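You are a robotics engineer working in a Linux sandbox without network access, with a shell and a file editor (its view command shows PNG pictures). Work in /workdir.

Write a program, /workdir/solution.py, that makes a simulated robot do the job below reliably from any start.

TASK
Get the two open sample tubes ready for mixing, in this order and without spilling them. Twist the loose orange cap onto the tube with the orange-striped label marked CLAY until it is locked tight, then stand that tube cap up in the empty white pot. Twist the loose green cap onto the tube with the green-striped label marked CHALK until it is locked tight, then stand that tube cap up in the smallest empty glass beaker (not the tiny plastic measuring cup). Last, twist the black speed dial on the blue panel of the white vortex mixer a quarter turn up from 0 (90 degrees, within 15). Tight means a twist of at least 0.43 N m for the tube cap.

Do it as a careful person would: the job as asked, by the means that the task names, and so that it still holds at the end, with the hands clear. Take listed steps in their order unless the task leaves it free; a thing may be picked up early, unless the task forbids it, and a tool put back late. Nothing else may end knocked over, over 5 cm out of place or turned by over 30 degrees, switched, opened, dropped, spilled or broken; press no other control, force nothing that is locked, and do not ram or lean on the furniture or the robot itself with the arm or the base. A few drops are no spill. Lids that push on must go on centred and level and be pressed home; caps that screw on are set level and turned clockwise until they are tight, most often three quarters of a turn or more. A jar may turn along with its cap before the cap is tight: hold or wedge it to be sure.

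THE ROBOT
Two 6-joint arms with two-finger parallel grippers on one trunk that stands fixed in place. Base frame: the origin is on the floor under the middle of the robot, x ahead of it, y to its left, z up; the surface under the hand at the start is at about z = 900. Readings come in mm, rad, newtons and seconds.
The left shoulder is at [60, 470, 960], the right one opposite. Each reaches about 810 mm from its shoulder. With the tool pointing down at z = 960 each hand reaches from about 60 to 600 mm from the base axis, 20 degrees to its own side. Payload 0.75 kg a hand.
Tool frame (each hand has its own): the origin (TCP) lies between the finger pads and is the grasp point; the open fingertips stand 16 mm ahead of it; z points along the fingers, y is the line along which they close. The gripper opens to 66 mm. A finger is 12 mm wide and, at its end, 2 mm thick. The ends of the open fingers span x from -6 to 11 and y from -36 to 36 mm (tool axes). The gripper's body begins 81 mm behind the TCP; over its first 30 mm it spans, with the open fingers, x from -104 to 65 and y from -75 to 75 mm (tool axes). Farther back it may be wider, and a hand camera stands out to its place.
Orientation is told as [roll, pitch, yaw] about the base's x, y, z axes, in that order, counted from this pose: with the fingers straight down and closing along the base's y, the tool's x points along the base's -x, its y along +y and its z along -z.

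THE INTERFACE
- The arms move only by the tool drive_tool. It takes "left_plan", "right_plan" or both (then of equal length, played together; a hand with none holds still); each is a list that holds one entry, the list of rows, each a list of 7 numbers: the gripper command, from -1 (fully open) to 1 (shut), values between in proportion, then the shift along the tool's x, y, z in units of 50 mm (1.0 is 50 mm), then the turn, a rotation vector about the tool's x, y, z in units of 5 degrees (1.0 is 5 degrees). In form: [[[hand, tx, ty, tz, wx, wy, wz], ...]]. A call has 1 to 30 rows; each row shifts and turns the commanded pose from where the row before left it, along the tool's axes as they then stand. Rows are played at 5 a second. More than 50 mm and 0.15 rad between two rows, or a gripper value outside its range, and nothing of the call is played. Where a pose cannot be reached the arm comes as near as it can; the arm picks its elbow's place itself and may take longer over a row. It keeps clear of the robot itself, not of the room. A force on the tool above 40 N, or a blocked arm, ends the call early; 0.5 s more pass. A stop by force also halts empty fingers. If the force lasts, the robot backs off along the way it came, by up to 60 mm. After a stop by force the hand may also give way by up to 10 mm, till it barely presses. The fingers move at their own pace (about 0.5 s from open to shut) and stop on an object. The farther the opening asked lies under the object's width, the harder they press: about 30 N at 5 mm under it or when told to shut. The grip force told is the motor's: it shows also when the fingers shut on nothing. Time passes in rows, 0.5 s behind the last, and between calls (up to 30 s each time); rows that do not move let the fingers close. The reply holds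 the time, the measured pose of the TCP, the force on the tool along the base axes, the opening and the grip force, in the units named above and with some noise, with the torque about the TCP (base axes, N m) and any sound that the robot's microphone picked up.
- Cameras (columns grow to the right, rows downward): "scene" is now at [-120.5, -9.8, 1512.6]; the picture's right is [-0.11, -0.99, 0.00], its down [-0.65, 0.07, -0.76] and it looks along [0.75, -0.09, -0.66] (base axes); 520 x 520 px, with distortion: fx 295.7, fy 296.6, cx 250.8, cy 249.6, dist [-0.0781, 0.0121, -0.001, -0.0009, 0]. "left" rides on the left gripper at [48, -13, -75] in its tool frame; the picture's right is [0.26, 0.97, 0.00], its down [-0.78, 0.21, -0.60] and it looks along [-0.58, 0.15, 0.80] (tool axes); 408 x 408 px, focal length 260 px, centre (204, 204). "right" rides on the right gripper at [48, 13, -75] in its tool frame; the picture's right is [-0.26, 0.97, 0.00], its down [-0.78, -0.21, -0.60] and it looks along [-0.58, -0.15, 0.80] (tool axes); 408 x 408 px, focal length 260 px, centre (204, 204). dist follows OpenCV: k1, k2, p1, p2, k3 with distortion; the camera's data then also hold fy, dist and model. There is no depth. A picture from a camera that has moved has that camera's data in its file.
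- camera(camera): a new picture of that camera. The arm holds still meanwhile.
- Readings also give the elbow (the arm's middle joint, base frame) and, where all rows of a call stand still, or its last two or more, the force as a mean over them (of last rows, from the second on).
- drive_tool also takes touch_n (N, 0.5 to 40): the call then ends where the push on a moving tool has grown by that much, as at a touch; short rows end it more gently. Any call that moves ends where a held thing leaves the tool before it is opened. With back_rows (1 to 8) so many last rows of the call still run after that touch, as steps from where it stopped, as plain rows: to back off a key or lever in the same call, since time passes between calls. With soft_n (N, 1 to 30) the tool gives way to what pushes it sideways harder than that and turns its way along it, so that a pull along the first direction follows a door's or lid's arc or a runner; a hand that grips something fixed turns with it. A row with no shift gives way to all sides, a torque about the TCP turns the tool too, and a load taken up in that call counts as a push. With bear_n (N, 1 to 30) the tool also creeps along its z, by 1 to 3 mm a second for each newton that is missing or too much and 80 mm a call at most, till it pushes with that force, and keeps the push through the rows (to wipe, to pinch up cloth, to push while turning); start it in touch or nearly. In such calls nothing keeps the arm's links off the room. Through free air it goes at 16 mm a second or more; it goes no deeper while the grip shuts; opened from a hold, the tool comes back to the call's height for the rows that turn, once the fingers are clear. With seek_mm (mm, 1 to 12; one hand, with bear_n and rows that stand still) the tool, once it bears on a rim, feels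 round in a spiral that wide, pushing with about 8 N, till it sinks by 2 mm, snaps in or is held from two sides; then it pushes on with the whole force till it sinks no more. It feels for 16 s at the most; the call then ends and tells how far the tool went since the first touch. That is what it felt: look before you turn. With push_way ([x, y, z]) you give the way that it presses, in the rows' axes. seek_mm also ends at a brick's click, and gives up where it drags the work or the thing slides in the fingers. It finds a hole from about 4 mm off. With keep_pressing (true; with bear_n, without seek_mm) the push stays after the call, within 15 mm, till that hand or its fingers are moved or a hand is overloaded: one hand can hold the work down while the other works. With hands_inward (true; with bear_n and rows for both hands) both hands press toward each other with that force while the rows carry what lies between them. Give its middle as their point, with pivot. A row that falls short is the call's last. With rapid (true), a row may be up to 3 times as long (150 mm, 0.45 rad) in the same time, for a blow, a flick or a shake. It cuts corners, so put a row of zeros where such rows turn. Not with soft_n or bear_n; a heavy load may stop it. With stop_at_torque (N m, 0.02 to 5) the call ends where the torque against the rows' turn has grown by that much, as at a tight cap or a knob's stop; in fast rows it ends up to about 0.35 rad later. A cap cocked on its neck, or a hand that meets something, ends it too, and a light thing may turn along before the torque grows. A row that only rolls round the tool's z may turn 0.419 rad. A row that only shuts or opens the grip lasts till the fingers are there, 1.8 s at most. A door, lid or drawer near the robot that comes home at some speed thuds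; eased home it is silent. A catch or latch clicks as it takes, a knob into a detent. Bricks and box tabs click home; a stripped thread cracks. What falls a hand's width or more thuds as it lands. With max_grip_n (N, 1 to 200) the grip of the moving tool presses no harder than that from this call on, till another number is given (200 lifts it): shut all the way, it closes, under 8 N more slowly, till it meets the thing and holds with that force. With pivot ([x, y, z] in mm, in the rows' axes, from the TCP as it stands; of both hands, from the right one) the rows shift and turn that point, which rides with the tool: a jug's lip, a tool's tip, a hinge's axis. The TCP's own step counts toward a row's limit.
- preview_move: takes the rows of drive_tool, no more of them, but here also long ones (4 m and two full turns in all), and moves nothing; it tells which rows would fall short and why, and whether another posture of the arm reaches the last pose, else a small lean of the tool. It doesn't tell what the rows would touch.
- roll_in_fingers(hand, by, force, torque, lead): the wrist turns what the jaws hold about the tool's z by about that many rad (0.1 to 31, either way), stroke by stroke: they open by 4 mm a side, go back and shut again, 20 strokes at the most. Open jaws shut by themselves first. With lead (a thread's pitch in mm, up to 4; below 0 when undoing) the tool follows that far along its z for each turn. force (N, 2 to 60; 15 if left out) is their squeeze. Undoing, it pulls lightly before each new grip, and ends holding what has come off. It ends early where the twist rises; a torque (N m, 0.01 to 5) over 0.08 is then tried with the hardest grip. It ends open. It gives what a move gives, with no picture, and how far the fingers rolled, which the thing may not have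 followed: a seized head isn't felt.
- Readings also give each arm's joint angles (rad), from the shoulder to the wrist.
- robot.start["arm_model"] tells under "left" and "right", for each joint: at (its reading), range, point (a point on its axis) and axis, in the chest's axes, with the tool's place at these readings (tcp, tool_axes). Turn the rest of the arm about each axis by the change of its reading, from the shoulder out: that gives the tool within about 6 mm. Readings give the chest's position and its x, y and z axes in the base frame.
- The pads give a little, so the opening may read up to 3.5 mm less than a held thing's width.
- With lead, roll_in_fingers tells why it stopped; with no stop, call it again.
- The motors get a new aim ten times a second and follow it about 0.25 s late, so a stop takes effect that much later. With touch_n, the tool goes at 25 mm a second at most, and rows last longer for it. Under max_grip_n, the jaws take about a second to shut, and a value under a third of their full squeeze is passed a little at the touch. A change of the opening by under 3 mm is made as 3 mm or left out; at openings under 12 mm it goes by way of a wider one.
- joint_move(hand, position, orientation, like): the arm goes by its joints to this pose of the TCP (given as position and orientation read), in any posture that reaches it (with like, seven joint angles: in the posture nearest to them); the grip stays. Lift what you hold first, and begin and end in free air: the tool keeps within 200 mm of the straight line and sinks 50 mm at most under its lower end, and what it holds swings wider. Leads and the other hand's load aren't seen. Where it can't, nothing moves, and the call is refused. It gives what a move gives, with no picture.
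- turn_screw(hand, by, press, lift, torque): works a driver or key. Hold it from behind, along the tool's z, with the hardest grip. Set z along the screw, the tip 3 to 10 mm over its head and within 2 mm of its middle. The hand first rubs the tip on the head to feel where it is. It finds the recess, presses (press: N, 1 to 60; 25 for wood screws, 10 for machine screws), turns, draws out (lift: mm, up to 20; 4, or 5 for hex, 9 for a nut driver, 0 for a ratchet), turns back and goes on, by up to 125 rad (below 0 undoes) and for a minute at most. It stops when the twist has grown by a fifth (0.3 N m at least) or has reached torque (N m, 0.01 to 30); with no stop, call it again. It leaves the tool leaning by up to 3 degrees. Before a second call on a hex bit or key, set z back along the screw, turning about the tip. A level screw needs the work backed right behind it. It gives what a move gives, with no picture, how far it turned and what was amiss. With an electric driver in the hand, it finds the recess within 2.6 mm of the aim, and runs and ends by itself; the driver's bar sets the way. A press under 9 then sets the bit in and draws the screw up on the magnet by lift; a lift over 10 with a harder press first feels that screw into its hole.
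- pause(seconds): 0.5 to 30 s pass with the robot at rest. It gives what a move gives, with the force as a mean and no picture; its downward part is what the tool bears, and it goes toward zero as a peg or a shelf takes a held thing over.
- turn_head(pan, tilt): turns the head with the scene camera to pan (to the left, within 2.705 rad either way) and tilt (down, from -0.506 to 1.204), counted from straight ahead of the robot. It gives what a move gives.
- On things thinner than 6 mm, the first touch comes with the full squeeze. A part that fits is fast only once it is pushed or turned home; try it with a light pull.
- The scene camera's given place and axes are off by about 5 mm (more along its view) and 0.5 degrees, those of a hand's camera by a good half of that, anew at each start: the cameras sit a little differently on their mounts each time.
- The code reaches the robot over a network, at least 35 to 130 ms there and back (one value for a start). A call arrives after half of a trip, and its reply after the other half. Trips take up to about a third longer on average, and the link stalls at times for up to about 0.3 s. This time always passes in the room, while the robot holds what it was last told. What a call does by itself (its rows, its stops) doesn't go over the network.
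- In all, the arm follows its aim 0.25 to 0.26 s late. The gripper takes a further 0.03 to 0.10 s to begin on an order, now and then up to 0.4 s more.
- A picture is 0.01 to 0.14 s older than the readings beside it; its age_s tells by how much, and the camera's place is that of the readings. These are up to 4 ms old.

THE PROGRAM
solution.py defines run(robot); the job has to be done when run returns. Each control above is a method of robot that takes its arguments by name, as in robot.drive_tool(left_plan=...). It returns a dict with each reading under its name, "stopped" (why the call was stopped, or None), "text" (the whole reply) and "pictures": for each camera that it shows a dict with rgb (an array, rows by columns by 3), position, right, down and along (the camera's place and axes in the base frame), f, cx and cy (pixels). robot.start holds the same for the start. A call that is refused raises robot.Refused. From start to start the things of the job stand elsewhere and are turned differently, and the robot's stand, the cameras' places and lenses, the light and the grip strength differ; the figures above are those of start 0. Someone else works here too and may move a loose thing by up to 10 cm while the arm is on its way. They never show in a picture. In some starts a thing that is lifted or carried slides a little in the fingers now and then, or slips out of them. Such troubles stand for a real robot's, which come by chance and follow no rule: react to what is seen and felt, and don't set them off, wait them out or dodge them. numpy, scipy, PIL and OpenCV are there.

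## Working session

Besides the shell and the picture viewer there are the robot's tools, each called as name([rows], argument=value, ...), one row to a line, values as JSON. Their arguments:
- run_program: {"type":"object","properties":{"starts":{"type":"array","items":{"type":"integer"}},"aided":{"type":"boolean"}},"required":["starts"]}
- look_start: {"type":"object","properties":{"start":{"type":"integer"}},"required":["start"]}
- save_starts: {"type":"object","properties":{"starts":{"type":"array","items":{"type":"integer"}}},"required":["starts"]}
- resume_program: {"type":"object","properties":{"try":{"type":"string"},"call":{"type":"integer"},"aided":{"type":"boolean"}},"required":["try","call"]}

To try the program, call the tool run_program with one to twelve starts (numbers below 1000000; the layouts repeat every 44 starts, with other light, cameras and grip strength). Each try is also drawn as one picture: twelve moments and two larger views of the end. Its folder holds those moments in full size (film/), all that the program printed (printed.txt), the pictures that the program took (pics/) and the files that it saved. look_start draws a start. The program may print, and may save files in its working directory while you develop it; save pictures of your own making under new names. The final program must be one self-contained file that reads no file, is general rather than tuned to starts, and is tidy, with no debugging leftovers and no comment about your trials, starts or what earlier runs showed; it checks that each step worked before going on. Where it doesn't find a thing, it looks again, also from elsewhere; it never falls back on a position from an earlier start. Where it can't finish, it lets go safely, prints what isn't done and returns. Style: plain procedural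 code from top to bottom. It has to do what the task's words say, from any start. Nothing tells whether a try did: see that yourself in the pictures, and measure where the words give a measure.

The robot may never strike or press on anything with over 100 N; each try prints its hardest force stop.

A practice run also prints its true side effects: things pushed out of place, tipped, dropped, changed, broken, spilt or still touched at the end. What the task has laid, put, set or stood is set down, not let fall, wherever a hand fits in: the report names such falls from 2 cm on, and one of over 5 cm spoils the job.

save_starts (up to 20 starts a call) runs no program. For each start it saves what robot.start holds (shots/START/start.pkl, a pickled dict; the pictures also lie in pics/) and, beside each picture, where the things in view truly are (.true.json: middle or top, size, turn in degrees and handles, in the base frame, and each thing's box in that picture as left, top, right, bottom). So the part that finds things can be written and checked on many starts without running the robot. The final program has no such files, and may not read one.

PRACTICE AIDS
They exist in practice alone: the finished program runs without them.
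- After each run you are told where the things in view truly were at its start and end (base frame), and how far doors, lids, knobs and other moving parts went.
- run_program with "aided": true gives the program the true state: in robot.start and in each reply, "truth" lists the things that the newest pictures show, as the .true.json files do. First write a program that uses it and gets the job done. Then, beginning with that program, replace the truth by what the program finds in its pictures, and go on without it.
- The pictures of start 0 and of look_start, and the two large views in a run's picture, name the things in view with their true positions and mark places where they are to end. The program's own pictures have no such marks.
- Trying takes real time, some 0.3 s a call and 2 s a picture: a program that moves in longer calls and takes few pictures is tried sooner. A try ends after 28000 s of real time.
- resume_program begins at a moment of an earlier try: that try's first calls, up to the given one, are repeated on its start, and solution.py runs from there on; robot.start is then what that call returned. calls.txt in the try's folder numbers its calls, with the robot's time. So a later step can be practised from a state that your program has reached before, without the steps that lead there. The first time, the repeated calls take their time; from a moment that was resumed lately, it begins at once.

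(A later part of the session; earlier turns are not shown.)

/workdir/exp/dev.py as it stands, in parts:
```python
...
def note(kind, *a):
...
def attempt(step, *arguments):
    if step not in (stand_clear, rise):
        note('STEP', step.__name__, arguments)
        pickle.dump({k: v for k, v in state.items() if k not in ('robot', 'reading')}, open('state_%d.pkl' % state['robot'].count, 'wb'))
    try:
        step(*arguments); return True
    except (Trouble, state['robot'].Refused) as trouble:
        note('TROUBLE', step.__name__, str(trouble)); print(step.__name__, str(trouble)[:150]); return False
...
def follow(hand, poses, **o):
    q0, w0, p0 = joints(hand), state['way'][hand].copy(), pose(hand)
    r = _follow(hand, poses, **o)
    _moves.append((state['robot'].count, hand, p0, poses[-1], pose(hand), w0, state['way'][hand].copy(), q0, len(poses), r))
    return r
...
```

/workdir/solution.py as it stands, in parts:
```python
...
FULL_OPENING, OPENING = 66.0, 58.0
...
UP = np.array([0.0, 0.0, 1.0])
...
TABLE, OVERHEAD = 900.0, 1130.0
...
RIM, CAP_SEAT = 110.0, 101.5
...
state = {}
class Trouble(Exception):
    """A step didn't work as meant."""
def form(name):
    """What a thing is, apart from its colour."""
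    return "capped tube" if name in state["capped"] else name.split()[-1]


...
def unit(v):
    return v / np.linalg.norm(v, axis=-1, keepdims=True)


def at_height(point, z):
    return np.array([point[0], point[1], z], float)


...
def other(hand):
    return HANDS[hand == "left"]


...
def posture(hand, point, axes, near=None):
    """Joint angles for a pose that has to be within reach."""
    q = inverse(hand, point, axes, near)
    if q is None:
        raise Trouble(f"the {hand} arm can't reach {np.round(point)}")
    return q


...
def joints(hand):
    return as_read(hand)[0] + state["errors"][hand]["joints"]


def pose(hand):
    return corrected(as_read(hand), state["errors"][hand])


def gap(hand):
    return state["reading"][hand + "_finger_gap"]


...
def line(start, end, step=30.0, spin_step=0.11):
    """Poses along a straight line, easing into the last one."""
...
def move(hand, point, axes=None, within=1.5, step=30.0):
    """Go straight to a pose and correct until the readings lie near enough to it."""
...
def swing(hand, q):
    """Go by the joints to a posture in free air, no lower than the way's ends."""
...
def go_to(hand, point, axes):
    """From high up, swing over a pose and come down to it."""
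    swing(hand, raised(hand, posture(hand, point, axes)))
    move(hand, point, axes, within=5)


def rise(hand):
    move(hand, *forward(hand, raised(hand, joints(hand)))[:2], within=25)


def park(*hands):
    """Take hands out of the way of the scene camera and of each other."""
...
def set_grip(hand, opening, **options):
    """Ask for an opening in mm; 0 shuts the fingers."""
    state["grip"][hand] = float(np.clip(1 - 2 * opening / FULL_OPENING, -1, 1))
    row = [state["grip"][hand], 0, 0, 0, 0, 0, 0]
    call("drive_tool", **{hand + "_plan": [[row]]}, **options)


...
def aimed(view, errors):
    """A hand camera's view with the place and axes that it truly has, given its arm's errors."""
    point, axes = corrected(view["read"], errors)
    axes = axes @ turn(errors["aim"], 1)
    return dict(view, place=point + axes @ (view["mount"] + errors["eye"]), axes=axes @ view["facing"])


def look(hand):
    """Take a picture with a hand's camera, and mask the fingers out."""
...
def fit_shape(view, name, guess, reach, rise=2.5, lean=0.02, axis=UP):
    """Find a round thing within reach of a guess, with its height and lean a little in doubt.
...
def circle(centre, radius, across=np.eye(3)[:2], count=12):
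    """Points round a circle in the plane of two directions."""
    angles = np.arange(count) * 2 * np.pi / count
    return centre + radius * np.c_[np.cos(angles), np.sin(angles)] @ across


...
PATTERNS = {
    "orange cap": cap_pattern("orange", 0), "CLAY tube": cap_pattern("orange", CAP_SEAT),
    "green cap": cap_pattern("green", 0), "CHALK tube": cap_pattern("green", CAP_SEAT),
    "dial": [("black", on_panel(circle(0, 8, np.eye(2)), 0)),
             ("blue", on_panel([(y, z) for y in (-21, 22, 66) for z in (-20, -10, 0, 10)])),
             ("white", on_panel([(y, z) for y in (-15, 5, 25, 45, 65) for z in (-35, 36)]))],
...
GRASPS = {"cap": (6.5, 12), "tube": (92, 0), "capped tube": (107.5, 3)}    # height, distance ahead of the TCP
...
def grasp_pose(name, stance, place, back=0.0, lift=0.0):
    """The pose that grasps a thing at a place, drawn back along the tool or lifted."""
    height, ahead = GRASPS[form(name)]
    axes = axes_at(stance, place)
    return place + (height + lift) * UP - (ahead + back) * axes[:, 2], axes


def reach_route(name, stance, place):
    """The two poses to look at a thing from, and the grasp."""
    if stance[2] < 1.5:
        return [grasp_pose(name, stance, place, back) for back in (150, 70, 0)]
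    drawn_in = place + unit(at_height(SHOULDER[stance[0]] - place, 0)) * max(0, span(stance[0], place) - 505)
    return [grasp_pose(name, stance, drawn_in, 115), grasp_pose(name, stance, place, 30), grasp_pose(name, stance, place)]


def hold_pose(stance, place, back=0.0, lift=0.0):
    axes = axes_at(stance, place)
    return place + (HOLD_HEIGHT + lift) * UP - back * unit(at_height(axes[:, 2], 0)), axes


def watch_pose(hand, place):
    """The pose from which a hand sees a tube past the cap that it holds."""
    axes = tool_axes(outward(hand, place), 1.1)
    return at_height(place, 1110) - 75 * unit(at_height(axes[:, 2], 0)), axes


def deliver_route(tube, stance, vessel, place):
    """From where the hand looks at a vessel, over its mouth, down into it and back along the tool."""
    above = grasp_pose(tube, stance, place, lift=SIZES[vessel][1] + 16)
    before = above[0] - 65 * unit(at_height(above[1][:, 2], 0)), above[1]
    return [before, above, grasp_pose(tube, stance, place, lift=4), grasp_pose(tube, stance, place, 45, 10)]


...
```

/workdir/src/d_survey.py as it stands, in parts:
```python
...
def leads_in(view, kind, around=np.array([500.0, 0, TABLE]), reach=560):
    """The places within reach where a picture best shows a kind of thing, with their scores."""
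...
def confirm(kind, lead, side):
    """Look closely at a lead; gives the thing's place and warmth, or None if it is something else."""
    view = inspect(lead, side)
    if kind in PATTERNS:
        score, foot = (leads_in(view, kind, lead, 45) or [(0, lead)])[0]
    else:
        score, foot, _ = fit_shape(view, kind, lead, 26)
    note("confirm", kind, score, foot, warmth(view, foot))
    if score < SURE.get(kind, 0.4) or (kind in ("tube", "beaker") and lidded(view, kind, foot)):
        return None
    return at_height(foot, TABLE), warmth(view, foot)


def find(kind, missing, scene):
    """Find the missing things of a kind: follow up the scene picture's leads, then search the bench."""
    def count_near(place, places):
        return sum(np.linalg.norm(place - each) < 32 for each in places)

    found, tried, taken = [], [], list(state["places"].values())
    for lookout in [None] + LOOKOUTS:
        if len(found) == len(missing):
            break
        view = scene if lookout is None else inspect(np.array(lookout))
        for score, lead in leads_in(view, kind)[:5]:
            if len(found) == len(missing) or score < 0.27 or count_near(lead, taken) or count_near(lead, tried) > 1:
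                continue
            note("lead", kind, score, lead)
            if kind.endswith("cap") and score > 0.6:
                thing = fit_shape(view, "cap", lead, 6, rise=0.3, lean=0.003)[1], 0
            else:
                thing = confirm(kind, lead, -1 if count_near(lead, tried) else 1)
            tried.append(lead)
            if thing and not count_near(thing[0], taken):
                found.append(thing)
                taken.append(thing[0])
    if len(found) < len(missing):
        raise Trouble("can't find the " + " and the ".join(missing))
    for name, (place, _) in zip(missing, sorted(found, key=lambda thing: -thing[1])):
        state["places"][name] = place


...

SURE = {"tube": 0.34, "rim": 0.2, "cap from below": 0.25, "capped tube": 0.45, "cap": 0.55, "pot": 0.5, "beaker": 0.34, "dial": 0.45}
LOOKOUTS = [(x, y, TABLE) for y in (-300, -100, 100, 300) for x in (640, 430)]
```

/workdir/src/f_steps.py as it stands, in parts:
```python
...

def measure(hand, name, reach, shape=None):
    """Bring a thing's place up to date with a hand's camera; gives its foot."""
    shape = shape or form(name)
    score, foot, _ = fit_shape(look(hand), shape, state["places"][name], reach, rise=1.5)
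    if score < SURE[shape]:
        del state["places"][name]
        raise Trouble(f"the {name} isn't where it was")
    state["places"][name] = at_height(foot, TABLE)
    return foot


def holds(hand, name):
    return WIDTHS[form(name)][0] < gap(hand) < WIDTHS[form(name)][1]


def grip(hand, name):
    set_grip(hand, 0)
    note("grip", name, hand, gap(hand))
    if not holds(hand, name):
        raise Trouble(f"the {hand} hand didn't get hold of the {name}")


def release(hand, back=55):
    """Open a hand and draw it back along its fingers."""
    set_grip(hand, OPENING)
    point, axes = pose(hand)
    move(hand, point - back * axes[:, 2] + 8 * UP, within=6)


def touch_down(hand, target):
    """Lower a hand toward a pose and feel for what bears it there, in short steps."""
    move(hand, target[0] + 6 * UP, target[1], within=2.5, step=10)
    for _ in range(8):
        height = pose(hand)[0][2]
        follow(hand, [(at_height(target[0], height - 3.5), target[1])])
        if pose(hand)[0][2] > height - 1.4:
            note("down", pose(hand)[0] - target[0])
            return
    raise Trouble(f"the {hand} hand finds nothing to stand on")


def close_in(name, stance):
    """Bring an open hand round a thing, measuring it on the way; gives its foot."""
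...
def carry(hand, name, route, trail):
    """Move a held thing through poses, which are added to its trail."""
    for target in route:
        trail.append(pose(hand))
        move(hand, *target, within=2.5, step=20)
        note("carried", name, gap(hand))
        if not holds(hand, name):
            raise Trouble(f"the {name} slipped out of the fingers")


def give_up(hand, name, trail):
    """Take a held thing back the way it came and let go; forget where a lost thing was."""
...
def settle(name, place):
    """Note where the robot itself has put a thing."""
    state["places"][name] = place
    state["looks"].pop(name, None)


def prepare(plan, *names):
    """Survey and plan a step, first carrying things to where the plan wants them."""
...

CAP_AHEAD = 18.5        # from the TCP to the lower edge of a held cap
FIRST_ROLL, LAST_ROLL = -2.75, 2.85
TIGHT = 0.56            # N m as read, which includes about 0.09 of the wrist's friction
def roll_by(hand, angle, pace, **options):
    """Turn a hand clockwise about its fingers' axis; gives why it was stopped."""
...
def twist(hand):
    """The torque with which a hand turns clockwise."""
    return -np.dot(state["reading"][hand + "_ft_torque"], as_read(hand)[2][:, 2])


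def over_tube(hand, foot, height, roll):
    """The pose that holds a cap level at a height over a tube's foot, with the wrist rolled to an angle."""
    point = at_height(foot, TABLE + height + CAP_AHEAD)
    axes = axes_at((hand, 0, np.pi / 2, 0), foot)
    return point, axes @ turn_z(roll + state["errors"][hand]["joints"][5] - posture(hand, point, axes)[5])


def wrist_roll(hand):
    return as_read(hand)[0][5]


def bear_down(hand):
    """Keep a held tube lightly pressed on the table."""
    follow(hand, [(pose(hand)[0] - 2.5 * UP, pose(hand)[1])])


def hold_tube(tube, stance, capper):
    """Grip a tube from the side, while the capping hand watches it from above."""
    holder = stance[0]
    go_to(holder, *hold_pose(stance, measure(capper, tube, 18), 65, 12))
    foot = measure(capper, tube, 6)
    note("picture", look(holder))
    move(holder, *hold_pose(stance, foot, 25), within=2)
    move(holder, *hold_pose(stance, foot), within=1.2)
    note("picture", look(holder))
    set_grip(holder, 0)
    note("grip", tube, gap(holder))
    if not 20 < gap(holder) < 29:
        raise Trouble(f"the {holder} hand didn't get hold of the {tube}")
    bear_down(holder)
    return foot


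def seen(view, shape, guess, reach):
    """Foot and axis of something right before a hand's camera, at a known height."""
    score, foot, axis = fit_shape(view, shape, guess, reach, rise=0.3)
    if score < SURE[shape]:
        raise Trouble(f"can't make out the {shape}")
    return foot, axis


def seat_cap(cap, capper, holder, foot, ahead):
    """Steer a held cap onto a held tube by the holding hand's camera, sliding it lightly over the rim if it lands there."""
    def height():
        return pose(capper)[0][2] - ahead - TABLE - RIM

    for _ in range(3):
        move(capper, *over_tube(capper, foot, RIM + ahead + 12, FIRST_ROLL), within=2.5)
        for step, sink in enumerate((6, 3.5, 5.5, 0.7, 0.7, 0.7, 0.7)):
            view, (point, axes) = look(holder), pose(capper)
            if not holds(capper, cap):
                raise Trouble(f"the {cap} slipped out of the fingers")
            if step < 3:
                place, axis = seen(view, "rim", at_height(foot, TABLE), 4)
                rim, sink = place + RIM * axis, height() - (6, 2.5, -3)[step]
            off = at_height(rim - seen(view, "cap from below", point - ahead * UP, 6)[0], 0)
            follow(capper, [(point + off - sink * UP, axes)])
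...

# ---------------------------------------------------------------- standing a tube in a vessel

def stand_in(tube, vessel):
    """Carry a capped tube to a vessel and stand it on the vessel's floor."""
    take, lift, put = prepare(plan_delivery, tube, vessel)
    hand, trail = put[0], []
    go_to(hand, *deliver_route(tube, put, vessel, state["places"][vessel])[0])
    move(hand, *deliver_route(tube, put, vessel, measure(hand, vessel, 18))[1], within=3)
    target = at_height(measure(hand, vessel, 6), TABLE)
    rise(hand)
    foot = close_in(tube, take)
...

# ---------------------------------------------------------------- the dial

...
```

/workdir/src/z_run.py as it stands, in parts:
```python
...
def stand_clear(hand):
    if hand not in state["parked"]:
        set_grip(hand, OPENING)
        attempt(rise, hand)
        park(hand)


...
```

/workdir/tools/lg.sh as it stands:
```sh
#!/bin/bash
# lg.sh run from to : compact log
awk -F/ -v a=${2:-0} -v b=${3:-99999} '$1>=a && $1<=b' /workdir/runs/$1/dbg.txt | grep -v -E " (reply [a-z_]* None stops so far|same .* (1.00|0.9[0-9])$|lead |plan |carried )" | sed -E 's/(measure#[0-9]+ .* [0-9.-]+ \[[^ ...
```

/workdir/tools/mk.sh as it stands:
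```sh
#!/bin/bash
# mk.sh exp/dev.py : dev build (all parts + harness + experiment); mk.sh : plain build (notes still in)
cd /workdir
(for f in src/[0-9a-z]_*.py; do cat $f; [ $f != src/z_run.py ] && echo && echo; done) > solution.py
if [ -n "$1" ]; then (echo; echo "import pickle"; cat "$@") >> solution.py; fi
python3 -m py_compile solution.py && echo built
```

```bash
cd /workdir; W=130 tools/lg.sh 035_start1037 81 132 | grep -E "steer|SEATED"; echo; W=130 tools/lg.sh 035_start1031 111 196 | grep -E "steer|SEATED"; echo;  W=130 tools/lg.sh 035_start1041 113 148 | grep -E "steer|SEATED|rim"
```

```text
85/149 steer 0 [-1.3,-0.4,0.] [-1.8,0.6,7.2] [-1.1,0.,109.8]
87/151 steer 1 [1.8,-1.,0.] [0.4,0.4,4.6] [-0.8,-0.8,110.]
89/153 steer 2 [-0.109,-0.827,0.] [0.086,-0.313,-0.527] [-0.6,-1.1,110.]
91/155 steer 3 [-0.256,-0.331,0.] [-0.241,-0.384,-0.414] [-0.6,-1.1,110.]
93/156 steer 4 [-0.132,0.232,0.] [0.031,-0.537,-0.419] [-0.6,-1.1,110.]
95/158 steer 5 [-0.208,0.182,0.] [0.107,-0.387,-0.514] [-0.6,-1.1,110.]
97/159 steer 6 [0.038,0.371,0.] [-0.136,-0.467,-0.704] [-0.6,-1.1,110.]
101/163 steer 0 [3.1,-1.9,0.] [-0.3,0.8,5.3] [1.6,-1.3,110.2]
103/164 steer 1 [-0.5,-1.7,0.] [0.8,-0.4,3.] [0.6,-2.,110.]
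105/167 steer 2 [-0.779,0.46,0.] [0.363,-0.688,-0.348] [0.6,-1.9,110.1]
107/168 steer 3 [-1.8,1.2,0.] [0.252,-0.248,-0.247] [0.6,-1.9,110.1]
109/170 steer 4 [0.735,-0.639,0.] [-0.939,0.537,-0.335] [0.6,-1.9,110.1]
111/171 steer 5 [0.805,-0.597,0.] [-0.802,0.393,-0.245] [0.6,-1.9,110.1]
113/173 steer 6 [0.836,-0.437,0.] [-0.634,-0.375,-0.454] [0.6,-1.9,110.1]
117/176 steer 0 [1.8,-1.7,0.] [-0.2,1.2,5.5] [1.7,-1.4,110.2]
119/178 steer 1 [-0.6,-1.7,0.] [-0.2,-0.2,2.7] [0.5,-2.,110.]
121/180 steer 2 [-0.099,0.216,0.] [0.1,-1.3,-0.4] [0.5,-2.1,110.]
123/182 steer 3 [-1.7,0.9,0.] [1.5,-1.,-0.5] [0.5,-2.1,110.]
125/183 steer 4 [-1.6,0.9,0.] [0.758,-0.238,-0.493] [0.5,-2.1,110.]
127/185 steer 5 [-1.7,1.,0.] [0.401,-0.791,-0.59] [0.5,-2.1,110.]
129/186 steer 6 [2.1,0.3,0.] [-0.404,0.724,-0.972] [0.5,-2.1,110.]
132/188 SEATED the orange cap won't go over the tube's mouth 40.90 5.08 2.09 (([382.,-129.,955.] 0) ([380.,-128.,1018.] 1))

115/184 steer 0 [1.2,-1.7,0.] [-0.1,0.2,6.7] [-0.7,-2.2,110.3]
117/186 steer 1 [-1.4,-0.6,0.] [-0.5,-0.3,1.5] [-1.6,-2.6,110.2]
119/188 steer 2 [0.429,0.115,0.] [-0.617,-0.012,-0.012] [-1.8,-2.6,110.1]
121/190 steer 3 [0.292,-0.12,0.] [-0.391,0.12,-0.012] [-1.8,-2.6,110.1]
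123/191 steer 4 [0.398,-0.201,0.] [-0.598,0.004,-0.112] [-1.8,-2.6,110.1]
125/193 steer 5 [0.443,-0.056,0.] [0.046,-0.255,-0.212] [-1.8,-2.6,110.1]
127/195 steer 6 [-2.2,1.4,0.] [1.9,-1.6,-0.3] [-1.8,-2.6,110.1]
131/199 steer 0 [0.1,-1.8,0.] [1.1,0.4,5.2] [-1.5,-2.4,110.1]
133/200 steer 1 [-1.,-0.4,0.] [-0.5,-0.7,2.8] [-1.6,-2.6,110.1]
135/203 steer 2 [0.186,0.337,0.] [-0.3,-0.1,-3.1] [-1.7,-2.7,110.1]
137/203 SEATED True 22.50 -3.12 -6.41 (([414.,-126.,955.] 0) ([414.,-126.,1010.] 0))
142/210 steer 0 [0.1,-1.3,0.] [0.,0.,6.9] [-1.7,-2.4,110.2]
144/212 steer 1 [-0.136,0.254,0.] [0.1,-0.2,2.1] [-1.6,-2.6,110.1]
146/214 steer 2 [-0.06,0.02,0.] [0.3,-0.3,-3.] [-1.1,-2.3,110.2]
148/215 SEATED True 8.30 -3.01 -6.31 (([414.,-126.,955.] 0) ([414.,-126.,1010.] 0))
153/220 steer 0 [0.1,-1.7,0.] [-0.,-0.5,6.5] [-1.4,-2.4,110.2]
155/223 steer 1 [-0.88,0.405,0.] [0.5,0.7,2.5] [-1.5,-2.5,110.1]
157/225 steer 2 [0.074,-0.641,0.] [-0.677,-0.264,-0.21] [-1.,-2.4,110.2]
159/226 steer 3 [1.,-0.2,0.] [0.3,-0.1,-1.2] [-1.,-2.4,110.2]
161/228 steer 4 [-2.1,0.4,0.] [1.1,-0.7,-6.1] [-1.,-2.4,110.2]
163/229 SEATED True 10.70 -6.11 -6.41 (([414.,-126.,955.] 0) ([413.,-126.,1010.] 0))
168/235 steer 0 [0.2,-3.2,0.] [-0.,-0.1,6.] [-2.,-2.6,110.2]
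170/237 steer 1 [-0.576,0.135,0.] [-0.,-0.3,1.9] [-2.2,-2.8,110.1]
172/239 steer 2 [0.204,-0.099,0.] [-0.204,0.193,-0.038] [-2.2,-2.8,110.2]
174/240 steer 3 [0.246,-0.429,0.] [-0.646,0.03,-0.039] [-2.2,-2.8,110.2]
176/242 steer 4 [0.532,-0.121,0.] [-0.233,-0.478,0.062] [-2.2,-2.8,110.2]
178/243 steer 5 [-2.3,1.6,0.] [2.,-1.7,-0.2] [-2.2,-2.8,110.2]
180/245 steer 6 [-2.1,1.5,0.] [1.,-1.2,-0.2] [-2.2,-2.8,110.2]
184/249 steer 0 [-0.9,-1.8,0.] [1.6,0.5,6.3] [-2.,-2.5,110.2]
186/251 steer 1 [-1.1,-0.,0.] [-1.,-0.8,2.3] [-2.,-2.7,110.1]
188/253 steer 2 [0.545,-0.032,0.] [-1.1,0.,-0.2] [-2.1,-2.6,110.1]
190/255 steer 3 [0.794,-0.736,0.] [-0.793,0.536,-0.107] [-2.1,-2.6,110.1]
192/256 steer 4 [0.924,-0.176,0.] [-0.435,-0.033,-0.406] [-2.1,-2.6,110.1]
194/258 steer 5 [-2.,1.5,0.] [2.1,-1.6,-4.3] [-2.1,-2.6,110.1]
196/258 SEATED True 26.50 -4.30 -6.39 (([413.,-126.,955.] 0) ([413.,-126.,1010.] 1))

117/188 measure#69 rim  0.33 [368.8,-139.9,900.1] [0.003,0.005]
118/190 steer 0 [-0.7,-3.9,0.] [-0.7,1.8,5.5] [-0.4,-4.8,110.2]
119/190 measure#71 rim  0.57 [370.,-139.8,899.9] [-0.003,0.002]
120/192 steer 1 [1.2,-1.2,0.] [0.5,-0.9,1.6] [0.1,-5.,110.]
121/192 measure#73 rim  0.17 [368.1,-135.6,900.1] [0.006,0.004]
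123/193 SEATED can't make out the rim 7.00 1.59 -1.61 (([378.,-138.,955.] 0) ([378.,-139.,1015.] 0))
128/198 measure#74 rim  0.35 [369.9,-139.6,900.1] [0.003,-0.002]
129/200 steer 0 [-0.1,-3.8,0.] [-0.4,-0.6,6.6] [0.7,-5.2,110.1]
130/200 measure#76 rim  0.54 [372.2,-139.5,899.9] [-0.019,-0.002]
131/202 steer 1 [-0.007,0.956,0.] [-0.4,-0.6,3.9] [0.6,-5.2,110.]
132/202 measure#78 rim  0.52 [369.3,-140.1,900.1] [0.009,0.002]
133/205 steer 2 [0.561,-0.094,0.] [0.4,-0.,-1.8] [0.9,-5.3,110.2]
135/206 steer 3 [-1.9,0.7,0.] [0.9,-0.2,-4.2] [0.9,-5.3,110.2]
137/207 SEATED True 10.60 -4.21 -6.29 (([378.,-138.,955.] 0) ([378.,-138.,1010.] 1))
141/211 measure#81 rim  0.37 [370.,-140.5,899.9] [-0.009,0.012]
142/213 steer 0 [-3.6,-4.2,0.] [0.1,-1.2,6.1] [-0.6,-4.7,109.9]
143/213 measure#83 rim  0.58 [370.5,-139.5,899.9] [-0.008,-0.002]
144/216 steer 1 [0.78,0.528,0.] [-0.872,-0.523,0.47] [0.1,-5.2,110.]
145/216 measure#85 rim  0.16 [369.3,-136.2,900.1] [0.004,0.002]
147/217 SEATED can't make out the rim 6.80 0.47 -1.53 (([378.,-138.,955.] 0) ([377.,-138.,1015.] 1))
```

```bash
cd /workdir; ls runs/035_start1019; grep -l -i "slip" runs/*/printed.txt runs/*/dbg.txt 2>/dev/null | head; grep -h TROUBLE runs/03[3-5]*/dbg.txt | cut -c1-150; ls runs | wc -l; cat runs/033_start1003/dbg.txt | grep -E "STEP|carried" | cut -c1-100
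```

```text
calls.txt
dbg
dbg.txt
film
film.png
log.pkl
moves.pkl
pics
printed.txt
solution.py
views.pkl
170/329 TROUBLE stand_in the CLAY tube isn't seen standing in the pot
223/434 TROUBLE stand_in can't find the CLAY tube
277/536 TROUBLE stand_in can't find the CLAY tube
331/638 TROUBLE stand_in can't find the CLAY tube
384/738 TROUBLE stand_in can't find the CLAY tube
241/411 TROUBLE screw_on the green cap won't go over the tube's mouth
316/510 TROUBLE screw_on the green cap won't go over the tube's mouth
389/610 TROUBLE screw_on the green cap won't go over the tube's mouth
458/701 TROUBLE screw_on the green cap won't go over the tube's mouth
534/799 TROUBLE screw_on the green cap won't go over the tube's mouth
117/244 TROUBLE screw_on the robot refused: it found no way there; nothing moved
182/338 TROUBLE screw_on the orange cap won't go over the tube's mouth
172/362 TROUBLE screw_on the right hand didn't get hold of the orange cap
181/371 TROUBLE screw_on the CLAY tube isn't where it was
231/466 TROUBLE screw_on can't find the CLAY tube
281/560 TROUBLE screw_on can't find the CLAY tube
330/652 TROUBLE screw_on can't find the CLAY tube
66
3/3 STEP calibrate ()
43/94 STEP screw_on (CLAY tube orange cap)
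78/181 carried CLAY tube 26.40
79/184 carried CLAY tube 26.10
100/213 carried orange cap 34.50
120/249 STEP screw_on (CLAY tube orange cap)
131/264 carried orange cap 34.50
185/344 STEP screw_on (CLAY tube orange cap)
197/359 carried orange cap 34.20
240/426 STEP stand_in (CLAY tube pot)
259/452 carried CLAY tube 33.90
261/458 carried CLAY tube 33.90
261/458 carried CLAY tube 33.90
273/478 STEP screw_on (CHALK tube green cap)
285/493 carried CHALK tube 26.10
286/495 carried CHALK tube 26.10
307/524 carried green cap 34.50
349/592 STEP stand_in (CHALK tube beaker)
367/618 carried CHALK tube 33.60
368/621 carried CHALK tube 33.60
368/621 carried CHALK tube 33.60
382/642 STEP set_dial ()
```

```bash
cd /workdir; cp -r src tmp/src_ctx6; python3 - <<'EOF'
import re
p='src/f_steps.py'; s=open(p).read()
def sub(a,b,new):
    global s
    i=s.index(a); j=s.index(b,i); s=s[:i]+new+s[j:]
sub('def measure(','def holds(','''def measure(hand, name, reach, shape=None):
    """Bring a thing's place up to date with a hand's camera; gives its foot."""
    shape = shape or form(name)
    score, foot, _ = fit_shape(look(hand), shape, state["places"][name], reach, rise=1.2)
    if score < SURE[shape]:
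        del state["places"][name]
        raise Trouble(f"the {name} isn't where it was")
    state["places"][name] = at_height(foot, TABLE)
    return state["places"][name]


''')
s=s.replace('''    for _ in range(8):
        height = pose(hand)[0][2]''','''    for _ in range(70):
        height = pose(hand)[0][2]''')
s=s.replace('''CAP_AHEAD = 18.5        # from the TCP to the lower edge of a held cap
''','')
s=s.replace('''    """The pose that holds a cap level at a height over a tube's foot, with the wrist rolled to an angle."""
    point = at_height(foot, TABLE + height + CAP_AHEAD)
''','''    """The pose that points straight down from a height over a tube's foot, with the wrist rolled to an angle."""
    point = at_height(foot, TABLE + height)
''')
sub('def hold_tube(','# ---------------------------------------------------------------- standing','''def hold_tube(tube, stance, capper):
    """Grip a tube from the side, while the capping hand watches it from above; gives its foot."""
    holder = stance[0]
    swing(capper, posture(capper, *watch_pose(capper, state["places"][tube])))
    go_to(holder, *hold_pose(stance, measure(capper, tube, 18), 65, 12))
    foot = measure(capper, tube, 6)
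    move(holder, *hold_pose(stance, foot, 25), within=2)
    move(holder, *hold_pose(stance, foot), within=1.2)
    set_grip(holder, 0)
    note("grip", tube, gap(holder))
    if not 20 < gap(holder) < 29:
        raise Trouble(f"the {holder} hand didn't get hold of the {tube}")
    bear_down(holder)
    swing(capper, posture(capper, *over_tube(capper, foot, RIM + 65, FIRST_ROLL)))
    return foot


def leave_tube(stance, capper, foot):
    """Take the capping hand up from a tube and the holding hand away from it."""
    holder = stance[0]
    move(capper, at_height(pose(capper)[0], max(pose(capper)[0][2], TABLE + RIM + 65)), within=8)
    if holder not in state["parked"]:
        set_grip(holder, OPENING)
        move(holder, *hold_pose(stance, foot, 65, 12), within=8)
        swing(capper, posture(capper, *watch_pose(capper, foot)))
        note("picture", look(capper))
        rise(holder)
        park(holder)


def above_rim(capper, ahead):
    """How high the lower edge of a held cap, so far ahead of the TCP, is over a tube's rim."""
    return pose(capper)[0][2] - ahead - TABLE - RIM


def steer_cap(cap, capper, holder, foot, ahead):
    """Lower a held cap onto a held tube's rim, steering by the holding hand's camera; gives where the TCP is aimed."""
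    rim = None
    for height in (6, 2.5, -3):
        view, (point, axes) = look(holder), pose(capper)
        check_hold(capper, cap)
        score, place, axis = fit_shape(view, "rim", foot, 4, rise=0.3)
        if score > (SURE["rim"] if rim is None else 1.5 * SURE["rim"]):
            rim = place + RIM * axis
        score, edge, _ = fit_shape(view, "cap from below", point - ahead * UP, 6, rise=0.3)
        if rim is None or score < SURE["cap from below"]:
            raise Trouble(f"can't make out the {cap} and the tube's rim")
        aim = point + at_height(rim - edge, height - above_rim(capper, ahead))
        follow(capper, [(aim, axes)])
        note("steer", aim - point, at_height(pose(capper)[0] - aim, above_rim(capper, ahead)), rim - foot)
    return aim


def seat_cap(cap, capper, holder, foot, ahead):
    """Set a held cap over a held tube's mouth, sliding it lightly round on the rim if it lands there."""
    for radius in (1.0, 1.5, 2.0, 2.5):
        move(capper, *over_tube(capper, foot, RIM + ahead + 12, FIRST_ROLL), within=2.5)
        aim, axes = steer_cap(cap, capper, holder, foot, ahead), pose(capper)[1]
        for spot in circle(aim, radius, count=7)[::-1]:
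            if above_rim(capper, ahead) < -2.2:
                return
            follow(capper, [(at_height(spot, pose(capper)[0][2] - 0.5), axes)])
            note("slide", at_height(pose(capper)[0] - aim, above_rim(capper, ahead)))
        follow(capper, [(pose(capper)[0] + 12 * UP, axes)])
    raise Trouble(f"the {cap} won't go over the tube's mouth")


def run_down(cap, capper, holder, foot, ahead):
    """Spin a held cap down a held tube's thread. One that binds early or stays high is undone and set on anew."""
    for torque in (0.14, 0.18, 0.22):
        seat_cap(cap, capper, holder, foot, ahead)
        stopped = roll_by(capper, LAST_ROLL - wrist_roll(capper), 0.17, bear_n=4, stop_at_torque=torque)
        note("run", stopped, wrist_roll(capper), twist(capper), above_rim(capper, ahead), gap(capper))
        if wrist_roll(capper) > FIRST_ROLL + 3.6 and (stopped or above_rim(capper, ahead) < -5.5):
            return
        roll_by(capper, FIRST_ROLL - wrist_roll(capper), 0.3)
    raise Trouble(f"the {cap} doesn't run on its thread")


def tighten(cap, capper, holder):
    """Hold the tube deep in the fingers and twist its cap in small steps until it is tight."""
    set_grip(holder, 40)
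    point, axes = pose(holder)
    move(holder, point + 14 * unit(at_height(axes[:, 2], 0)), axes, within=2)
    set_grip(holder, 0)
    bear_down(holder)
    note("deep", gap(holder))
    for step in range(20):
        if wrist_roll(capper) > LAST_ROLL - 0.6:
            set_grip(capper, 46)
            roll_by(capper, FIRST_ROLL + 1 - wrist_roll(capper), 0.4)
            grip(capper, cap)
        roll_by(capper, np.clip((TIGHT - twist(capper)) / 1.5, 0.04, 0.15), 0.04, bear_n=10 + 0.6 * step)
        note("tight", wrist_roll(capper), twist(capper), gap(capper), gap(holder), pose(capper)[0])
        if twist(capper) >= TIGHT:
            return
    raise Trouble(f"the {cap} doesn't get tight")


def screw_on(tube, cap):
    """Twist a cap onto a tube with one hand while the other holds the tube."""
    hold, fetch = prepare(plan_capping, tube, cap)
    holder, capper, foot, trail = hold[0], other(hold[0]), state["places"][tube], []
    if fetch:
        cap_foot = close_in(cap, fetch)
        try:
            grip(capper, cap)
            carry(capper, cap, [reach_route(cap, fetch, cap_foot + 15 * UP)[0]], trail)
        except Trouble:
            give_up(capper, cap, trail)
            raise
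    home = joints(capper)
    try:
        foot = hold_tube(tube, hold, capper)
        if fetch:
            run_down(cap, capper, holder, foot, trail[0][0][2] - TABLE)
            trail.clear()
            state["capped"].add(tube)
            state["done"].add(cap)
            del state["places"][cap]
            settle(tube, foot)
        else:
            move(capper, *over_tube(capper, foot, CAP_SEAT + sum(GRASPS["cap"]), FIRST_ROLL), within=2)
            grip(capper, cap)
        tighten(cap, capper, holder)
    finally:
        if not trail:
            set_grip(capper, OPENING)
        leave_tube(hold, capper, foot)
        if trail:
            swing(capper, home)
            give_up(capper, cap, trail)


''')
s=s.replace('''def grip(hand, name):''','''def check_hold(hand, name):
    if not holds(hand, name):
        raise Trouble(f"the {name} slipped out of the fingers")


def grip(hand, name):''')
s=s.replace('''        note("carried", name, gap(hand))
        if not holds(hand, name):
            raise Trouble(f"the {name} slipped out of the fingers")
''','''        note("carried", name, gap(hand))
        check_hold(hand, name)
''')
sub('def stand_in(','# ---------------------------------------------------------------- the dial','''def lower_into(hand, tube, vessel, stance):
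    """Check that a vessel is still under a held tube, and lower the tube onto its floor."""
    _, above, down, _ = deliver_route(tube, stance, vessel, measure(hand, vessel, 8, "rim of " + vessel))
    move(hand, *above, within=3)
    for depth in (18, 32):
        follow(hand, line(pose(hand), (above[0] - depth * UP, above[1]), 8))
    note("entered", pose(hand)[0] - above[0])
    if pose(hand)[0][2] > above[0][2] - 26:
        raise Trouble(f"the {tube} doesn't go into the {vessel}")
    touch_down(hand, down)


def stand_in(tube, vessel):
    """Carry a capped tube to a vessel and stand it on the vessel's floor."""
    take, lift, put = prepare(plan_delivery, tube, vessel)
    hand, trail = put[0], []
    go_to(hand, *deliver_route(tube, put, vessel, state["places"][vessel])[0])
    move(hand, *deliver_route(tube, put, vessel, measure(hand, vessel, 18))[1], within=3)
    target = measure(hand, vessel, 6)
    rise(hand)
    foot, above = close_in(tube, take), deliver_route(tube, put, vessel, target)[1]
    try:
        grip(hand, tube)
        carry(hand, tube, [grasp_pose(tube, take, foot, lift=lift), grasp_pose(tube, put, target, lift=lift), above], trail)
        trail.append(above)
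        lower_into(hand, tube, vessel, put)
    except Trouble:
        give_up(hand, tube, trail)
        raise
    release(hand, 45)
    score = max([score for score, _ in leads_in(look(hand), tube, target, 24)], default=0)
    note("standing", score)
    rise(hand)
    if score < SURE["pattern"] and not confirm(tube, target, 1):
        del state["places"][tube]
        raise Trouble(f"the {tube} isn't seen standing in the {vessel}")
    settle(tube, target + 5 * UP)
    state["done"] |= {tube, vessel}


''')
open(p,'w').write(s)

p='src/d_survey.py'; s=open(p).read()
s=s.replace('''SURE.get(kind, 0.4)''','''SURE["pattern" if kind in PATTERNS else kind]''')
sub('SURE = {','LOOKOUTS = ','''SURE = {"tube": 0.34, "rim": 0.2, "cap from below": 0.25, "capped tube": 0.45, "cap": 0.55, "pot": 0.5, "rim of pot": 0.4,
        "beaker": 0.34, "rim of beaker": 0.25, "dial": 0.45, "pattern": 0.4}
''')
s=s.replace('''        raise Trouble("can't find the " + " and the ".join(missing))
''','''        raise Trouble("can't find the " + " and the ".join(missing))
    if len(found) > 1 and abs(found[0][1] - found[1][1]) < 0.1:
        found = [(place, warm + (confirm(kind, place, -1) or (place, 0))[1]) for place, warm in found]
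''')
open(p,'w').write(s)

p='src/z_run.py'; s=open(p).read()
s=s.replace('''    if hand not in state["parked"]:
        set_grip(hand, OPENING)
''','''    """Park a hand, first setting down what it may still hold."""
    if hand not in state["parked"]:
        if state["grip"][hand] == 1 and gap(hand) > 12:
            attempt(touch_down, hand, pose(hand))
        set_grip(hand, OPENING)
''')
open(p,'w').write(s)
EOF
grep -n "CAP_AHEAD\|seen(" src/*; tools/mk.sh exp/dev.py; python3 -m pyflakes solution.py 2>/dev/null | head
```

```text
built
```

```bash
cd /workdir; python3 - <<'EOF'
p='src/f_steps.py'; s=open(p).read()
s=s.replace('''        for spot in circle(aim, radius, count=7)[::-1]:
            if above_rim(capper, ahead) < -2.2:
                return
            follow(capper, [(at_height(spot, pose(capper)[0][2] - 0.5), axes)])
            note("slide", at_height(pose(capper)[0] - aim, above_rim(capper, ahead)))
''','''        spots = list(circle(aim, radius, count=7))
        while spots and above_rim(capper, ahead) > -2.2:
            follow(capper, [(at_height(spots.pop(), pose(capper)[0][2] - 0.5), axes)])
            note("slide", at_height(pose(capper)[0] - aim, above_rim(capper, ahead)))
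        if above_rim(capper, ahead) <= -2.2:
            return
''')
s=s.replace('''        leave_tube(hold, capper, foot)
''','''        leave_tube(hold, capper, state["places"].get(tube, foot))
''')
open(p,'w').write(s)
EOF
tools/mk.sh exp/dev.py; python3 - <<'EOF'
import ast,builtins,sys
src=open('/workdir/solution.py').read(); t=ast.parse(src)
names=set(dir(builtins))
for n in ast.walk(t):
    if isinstance(n,(ast.FunctionDef,ast.ClassDef)): names.add(n.name)
    if isinstance(n,ast.Name) and isinstance(n.ctx,ast.Store): names.add(n.id)
    if isinstance(n,ast.arg): names.add(n.arg)
    if isinstance(n,ast.alias): names.add((n.asname or n.name).split('.')[0])
    if isinstance(n,ast.ExceptHandler) and n.name: names.add(n.name)
print({n.id for n in ast.walk(t) if isinstance(n,ast.Name) and n.id not in names})
EOF
```

```text
built
set()
```

run_program(starts=[2210,2231,2215,2239], aided=true)

```text
start 2210: the program ran to its end; ended at 521 s after 310 calls; force stops 0; side effects: none; picture: runs/036_start2210/film.png
truly, at the start (base frame, mm): sample tube middle [522.0, -289.0, 955.0], turned 66.0 degrees; rod pot middle [706.0, -129.0, 945.0], turned 14.0 degrees; sample tube middle [426.0, 75.0, 955.0], turned 180.0 degrees; small beaker middle [611.0, -28.0, 936.0], turned 18.0 degrees; vortex speed dial middle [643.0, 108.0, 953.0], turned to 0.0 degrees (shut 0.0, open 180.0); tube cap middle [391.0, -540.0, 993.0], turned -110.0 degrees; sample tube middle [391.0, -540.0, 948.0], turned -110.0 degrees; steel nut middle [419.0, -640.0, 902.0], turned -75.0 degrees; syringe tip cap middle [440.0, -722.0, 908.0], turned -90.0 degrees; glass beaker middle [458.0, -487.0, 945.0], turned -115.0 degrees; heat dial middle [609.0,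 420.0, 951.0], turned to 0.0 degrees (shut 0.0, open 180.0); run key middle [564.0, -629.0, 945.0], slid to -0.0 (shut 0.0, open 2.0); stop key middle [564.0, -605.0, 945.0], slid to -0.0 (shut 0.0, open 2.0); volume key middle [564.0, -581.0, 945.0], slid to -0.0 (shut 0.0, open 2.0); beaker with blue crystals middle [630.0, 535.0, 947.0], turned -90.0 degrees; stir dial middle [609.0, 320.0, 951.0], turned to 0.0 degrees (shut 0.0, open 180.0)
truly, at the end (base frame, mm): sample tube middle [376.0, -233.0, 916.0], turned 37.0 degrees; rod pot middle [706.0, -129.0, 945.0], turned 14.0 degrees; sample tube middle [426.0, 75.0, 955.0], turned 180.0 degrees; small beaker middle [611.0, -28.0, 936.0], turned 18.0 degrees; vortex speed dial middle [643.0, 108.0, 953.0], turned to 0.0 degrees (shut 0.0, open 180.0); tube cap middle [391.0, -540.0, 993.0], turned -110.0 degrees; sample tube middle [391.0, -540.0, 948.0], turned -110.0 degrees; glass beaker middle [458.0, -487.0, 945.0], turned -115.0 degrees; tube cap middle [406.0, -275.0, 918.0], turned -143.0 degrees; rubber stopper middle [453.0, -503.0, 922.0], turned -90.0 degrees; steel nut middle [419.0, -640.0, 902.0], turned -75.0 degrees; rate key middle [564.0, -557.0, 945.0], slid to -0.0 (shut 0.0, open 2.0); heat dial middle [609.0, 420.0, 951.0], turned to 0.0 degrees (shut 0.0, open 180.0); stir dial middle [609.0, 320.0, 951.0], turned to 0.0 degrees (shut 0.0, open 180.0); volume key middle [564.0, -581.0, 945.0], slid to -0.0 (shut 0.0, open 2.0); measuring cup middle [592.0, -345.0, 919.0], turned -90.0 degrees
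truly, parts that move: vortex speed dial turns from 0 (shut) to 180 (open) degrees: 0 at the start, 0 to 0 on the way, 0 at the end; heat dial turns from 0 (shut) to 180 (open) degrees: 0 at the start, 0 to 0 on the way, 0 at the end; run key slides from 0 (shut) to 2 (open) mm: -0 at the start, -0 to -0 on the way, -0 at the end; stop key slides from 0 (shut) to 2 (open) mm: -0 at the start, -0 to -0 on the way, -0 at the end; volume key slides from 0 (shut) to 2 (open) mm: -0 at the start, -0 to -0 on the way, -0 at the end; stir dial turns from 0 (shut) to 180 (open) degrees: 0 at the start, 0 to 0 on the way, 0 at the end; rate key slides from 0 (shut) to 2 (open) mm: -0 at the start, -0 to -0 on the way, -0 at the end; vortex cup slides from 0 (shut) to 4 (open) mm: -0 at the start, -0 to -0 on the way, -0 at the end
screw_on the right hand didn't get hold of the orange cap
screw_on the CLAY tube isn't where it was
screw_on can't find the CLAY tube
screw_on can't find the CLAY tube
screw_on can't find the CLAY tube
Not done: the orange cap isn't tight on the CLAY tube; the CLAY tube doesn't stand in the pot; the green cap isn't tight on the CHALK tube; the CHALK tube doesn't stand in the beaker; the dial isn't set

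start 2231: the program ran to its end; ended at 604 s after 331 calls; force stops 0; side effects: none; picture: runs/036_start2231/film.png
truly, at the start (base frame, mm): sample tube middle [432.0, -66.0, 955.0], turned -60.0 degrees; rod pot middle [693.0, -145.0, 945.0], turned -130.0 degrees; sample tube middle [425.0, 164.0, 955.0], turned -26.0 degrees; small beaker middle [568.0, -92.0, 936.0], turned 63.0 degrees; vortex speed dial middle [643.0, 108.0, 953.0], turned to 0.0 degrees (shut 0.0, open 180.0); tube cap middle [400.0, -140.0, 906.0], turned -90.0 degrees; tube cap middle [400.0, 20.0, 906.0], turned -90.0 degrees
truly, at the end (base frame, mm): sample tube middle [691.0, -145.0, 959.0], turned -84.0 degrees; rod pot middle [693.0, -145.0, 945.0], turned -130.0 degrees; sample tube middle [429.0, 164.0, 955.0], turned -25.0 degrees; small beaker middle [568.0, -92.0, 936.0], turned 63.0 degrees; vortex speed dial middle [643.0, 108.0, 953.0], turned to 0.0 degrees (shut 0.0, open 180.0); tube cap middle [391.0, -540.0, 993.0], turned -110.0 degrees; sample tube middle [391.0, -540.0, 948.0], turned -110.0 degrees; glass beaker middle [458.0, -487.0, 945.0], turned -115.0 degrees; tube cap middle [429.0, 164.0, 1007.0], turned 153.0 degrees; steel nut middle [419.0, -640.0, 902.0], turned -75.0 degrees; heat dial middle [609.0, 420.0, 951.0], turned to 0.0 degrees (shut 0.0, open 180.0); stir dial middle [609.0, 320.0, 951.0], turned to 0.0 degrees (shut 0.0, open 180.0); measuring cup middle [592.0, -345.0, 919.0], turned -90.0 degrees
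truly, parts that move: vortex speed dial turns from 0 (shut) to 180 (open) degrees: 0 at the start, 0 to 0 on the way, 0 at the end; heat dial turns from 0 (shut) to 180 (open) degrees: 0 at the start, 0 to 0 on the way, 0 at the end; stir dial turns from 0 (shut) to 180 (open) degrees: 0 at the start, 0 to 0 on the way, 0 at the end; rate key slides from 0 (shut) to 2 (open) mm: -0 at the start, -0 to -0 on the way, -0 at the end; vortex cup slides from 0 (shut) to 4 (open) mm: -0 at the start, -0 to -0 on the way, -0 at the end; dial turns from 0 (shut) to 355 (open) degrees: 0 at the start, 0 to 0 on the way, 0 at the end; run key slides from 0 (shut) to 2 (open) mm: -0 at the start, -0 to -0 on the way, -0 at the end; syringe drawer slides from 0 (shut) to 340 (open) mm: 0 at the start, 0 to 0 on the way, 0 at the end
stand_in the CHALK tube isn't where it was
stand_in the CHALK tube isn't where it was
stand_in the CHALK tube isn't where it was
stand_in the CHALK tube isn't where it was
stand_in the CHALK tube isn't where it was
Not done: the CHALK tube doesn't stand in the beaker; the dial isn't set

start 2215: the program ran to its end; ended at 598 s after 328 calls; force stops 0; side effects: none; picture: runs/036_start2215/film.png
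truly, at the start (base frame, mm): sample tube middle [473.0, -113.0, 955.0], turned 79.0 degrees; rod pot middle [571.0, -28.0, 945.0], turned 128.0 degrees; sample tube middle [502.0, 57.0, 955.0], turned -84.0 degrees; small beaker middle [660.0, -52.0, 936.0], turned 106.0 degrees; vortex speed dial middle [593.0, 158.0, 953.0], turned to 0.0 degrees (shut 0.0, open 180.0); tube cap middle [350.0, -90.0, 906.0], turned -90.0 degrees; tube cap middle [350.0, 70.0, 906.0], turned -90.0 degrees; measuring cup middle [542.0, -295.0, 919.0], turned -90.0 degrees; glass beaker middle [408.0, -437.0, 945.0], turned -115.0 degrees; tube cap middle [341.0, -490.0, 993.0], turned -110.0 degrees
truly, at the end (base frame, mm): sample tube middle [571.0, -30.0, 959.0], turned 74.0 degrees; rod pot middle [570.0, -30.0, 945.0], turned 124.0 degrees; sample tube middle [654.0, -51.0, 959.0], turned -110.0 degrees; small beaker middle [660.0, -52.0, 936.0], turned 106.0 degrees; vortex speed dial middle [591.0, 160.0, 953.0], turned to 86.0 degrees (shut 0.0, open 180.0); tube cap middle [341.0, -490.0, 993.0], turned -110.0 degrees; sample tube middle [341.0, -490.0, 948.0], turned -110.0 degrees; glass beaker middle [408.0, -437.0, 945.0], turned -115.0 degrees; rubber stopper middle [403.0, -454.0, 922.0], turned -90.0 degrees; rate key middle [514.0, -507.0, 945.0], slid to -0.0 (shut 0.0, open 2.0); steel nut middle [369.0, -590.0, 902.0], turned -75.0 degrees; volume key middle [514.0, -531.0, 945.0], slid to -0.0 (shut 0.0, open 2.0); stir dial middle [559.0, 370.0, 951.0], turned to 0.0 degrees (shut 0.0, open 180.0); heat dial middle [559.0, 470.0, 951.0], turned to 0.0 degrees (shut 0.0, open 180.0); stop key middle [514.0, -555.0, 945.0], slid to -0.0 (shut 0.0, open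 2.0); run key middle [514.0, -579.0, 945.0], slid to -0.0 (shut 0.0, open 2.0)
truly, parts that move: vortex speed dial turns from 0 (shut) to 180 (open) degrees: 0 at the start, 0 to 86 on the way, 86 at the end; stir dial turns from 0 (shut) to 180 (open) degrees: 0 at the start, 0 to 0 on the way, 0 at the end; heat dial turns from 0 (shut) to 180 (open) degrees: 0 at the start, 0 to 0 on the way, 0 at the end; rate key slides from 0 (shut) to 2 (open) mm: -0 at the start, -0 to -0 on the way, -0 at the end; volume key slides from 0 (shut) to 2 (open) mm: -0 at the start, -0 to -0 on the way, -0 at the end; stop key slides from 0 (shut) to 2 (open) mm: -0 at the start, -0 to -0 on the way, -0 at the end; run key slides from 0 (shut) to 2 (open) mm: -0 at the start, -0 to -0 on the way, -0 at the end; vortex cup slides from 0 (shut) to 4 (open) mm: -0 at the start, -0 to -0 on the way, -0 at the end
Done.

start 2239: the program ran to its end; ended at 582 s after 308 calls; force stops 0; side effects: none; picture: runs/036_start2239/film.png
truly, at the start (base frame, mm): sample tube middle [511.0, -253.0, 955.0], turned -59.0 degrees; rod pot middle [623.0, -297.0, 945.0], turned -149.0 degrees; sample tube middle [486.0, -74.0, 955.0], turned -75.0 degrees; small beaker middle [713.0, -156.0, 936.0], turned 99.0 degrees; vortex speed dial middle [643.0, 8.0, 953.0], turned to 0.0 degrees (shut 0.0, open 180.0); tube cap middle [400.0, -240.0, 906.0], turned -90.0 degrees; tube cap middle [400.0, -80.0, 906.0], turned -90.0 degrees; beaker with blue crystals middle [630.0, 435.0, 947.0], turned -90.0 degrees; heat dial middle [609.0, 320.0, 951.0], turned to 0.0 degrees (shut 0.0, open 180.0); tube cap middle [391.0, -640.0, 993.0], turned -110.0 degrees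; large beaker middle [645.0, 540.0, 956.0], turned -90.0 degrees; glass beaker middle [458.0, -587.0, 945.0], turned -115.0 degrees; measuring cup middle [592.0, -445.0, 919.0], turned -90.0 degrees; sample tube middle [391.0, -640.0, 948.0], turned -110.0 degrees
truly, at the end (base frame, mm): sample tube middle [382.0, -155.0, 916.0], turned -154.0 degrees; rod pot middle [623.0, -297.0, 945.0], turned -149.0 degrees; sample tube middle [486.0, -74.0, 955.0], turned -75.0 degrees; small beaker middle [713.0, -156.0, 936.0], turned 99.0 degrees; vortex speed dial middle [643.0, 8.0, 953.0], turned to 0.0 degrees (shut 0.0, open 180.0); tube cap middle [391.0, -640.0, 993.0], turned -110.0 degrees; tube cap middle [401.0, -203.0, 918.0], turned 25.0 degrees; sample tube middle [391.0, -640.0, 948.0], turned -110.0 degrees; glass beaker middle [458.0, -587.0, 945.0], turned -115.0 degrees; rubber stopper middle [453.0, -604.0, 922.0], turned -90.0 degrees; heat dial middle [609.0, 320.0, 951.0], turned to 0.0 degrees (shut 0.0, open 180.0); measuring cup middle [592.0, -445.0, 919.0], turned -90.0 degrees; beaker with blue crystals middle [630.0, 435.0, 947.0], turned -90.0 degrees; stir dial middle [609.0, 220.0, 951.0], turned to 0.0 degrees (shut 0.0, open 180.0); tube cap middle [400.0, -80.0, 906.0], turned -90.0 degrees
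truly, parts that move: vortex speed dial turns from 0 (shut) to 180 (open) degrees: 0 at the start, 0 to 0 on the way, 0 at the end; heat dial turns from 0 (shut) to 180 (open) degrees: 0 at the start, 0 to 0 on the way, 0 at the end; stir dial turns from 0 (shut) to 180 (open) degrees: 0 at the start, 0 to 0 on the way, 0 at the end; vortex cup slides from 0 (shut) to 4 (open) mm: -0 at the start, -0 to -0 on the way, -0 at the end; dial turns from 0 (shut) to 355 (open) degrees: 0 at the start, 0 to 0 on the way, 0 at the end; rate key slides from 0 (shut) to 2 (open) mm: -0 at the start, -0 to -0 on the way, -0 at the end; volume key slides from 0 (shut) to 2 (open) mm: -0 at the start, -0 to -0 on the way, -0 at the end; syringe drawer slides from 0 (shut) to 340 (open) mm: 0 at the start, 0 to 0 on the way, 0 at the end
screw_on the right hand didn't get hold of the orange cap
screw_on the CLAY tube isn't where it was
screw_on can't find the CLAY tube
screw_on can't find the CLAY tube
screw_on can't find the CLAY tube
Not done: the orange cap isn't tight on the CLAY tube; the CLAY tube doesn't stand in the pot; the green cap isn't tight on the CHALK tube; the CHALK tube doesn't stand in the beaker; the dial isn't set
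```

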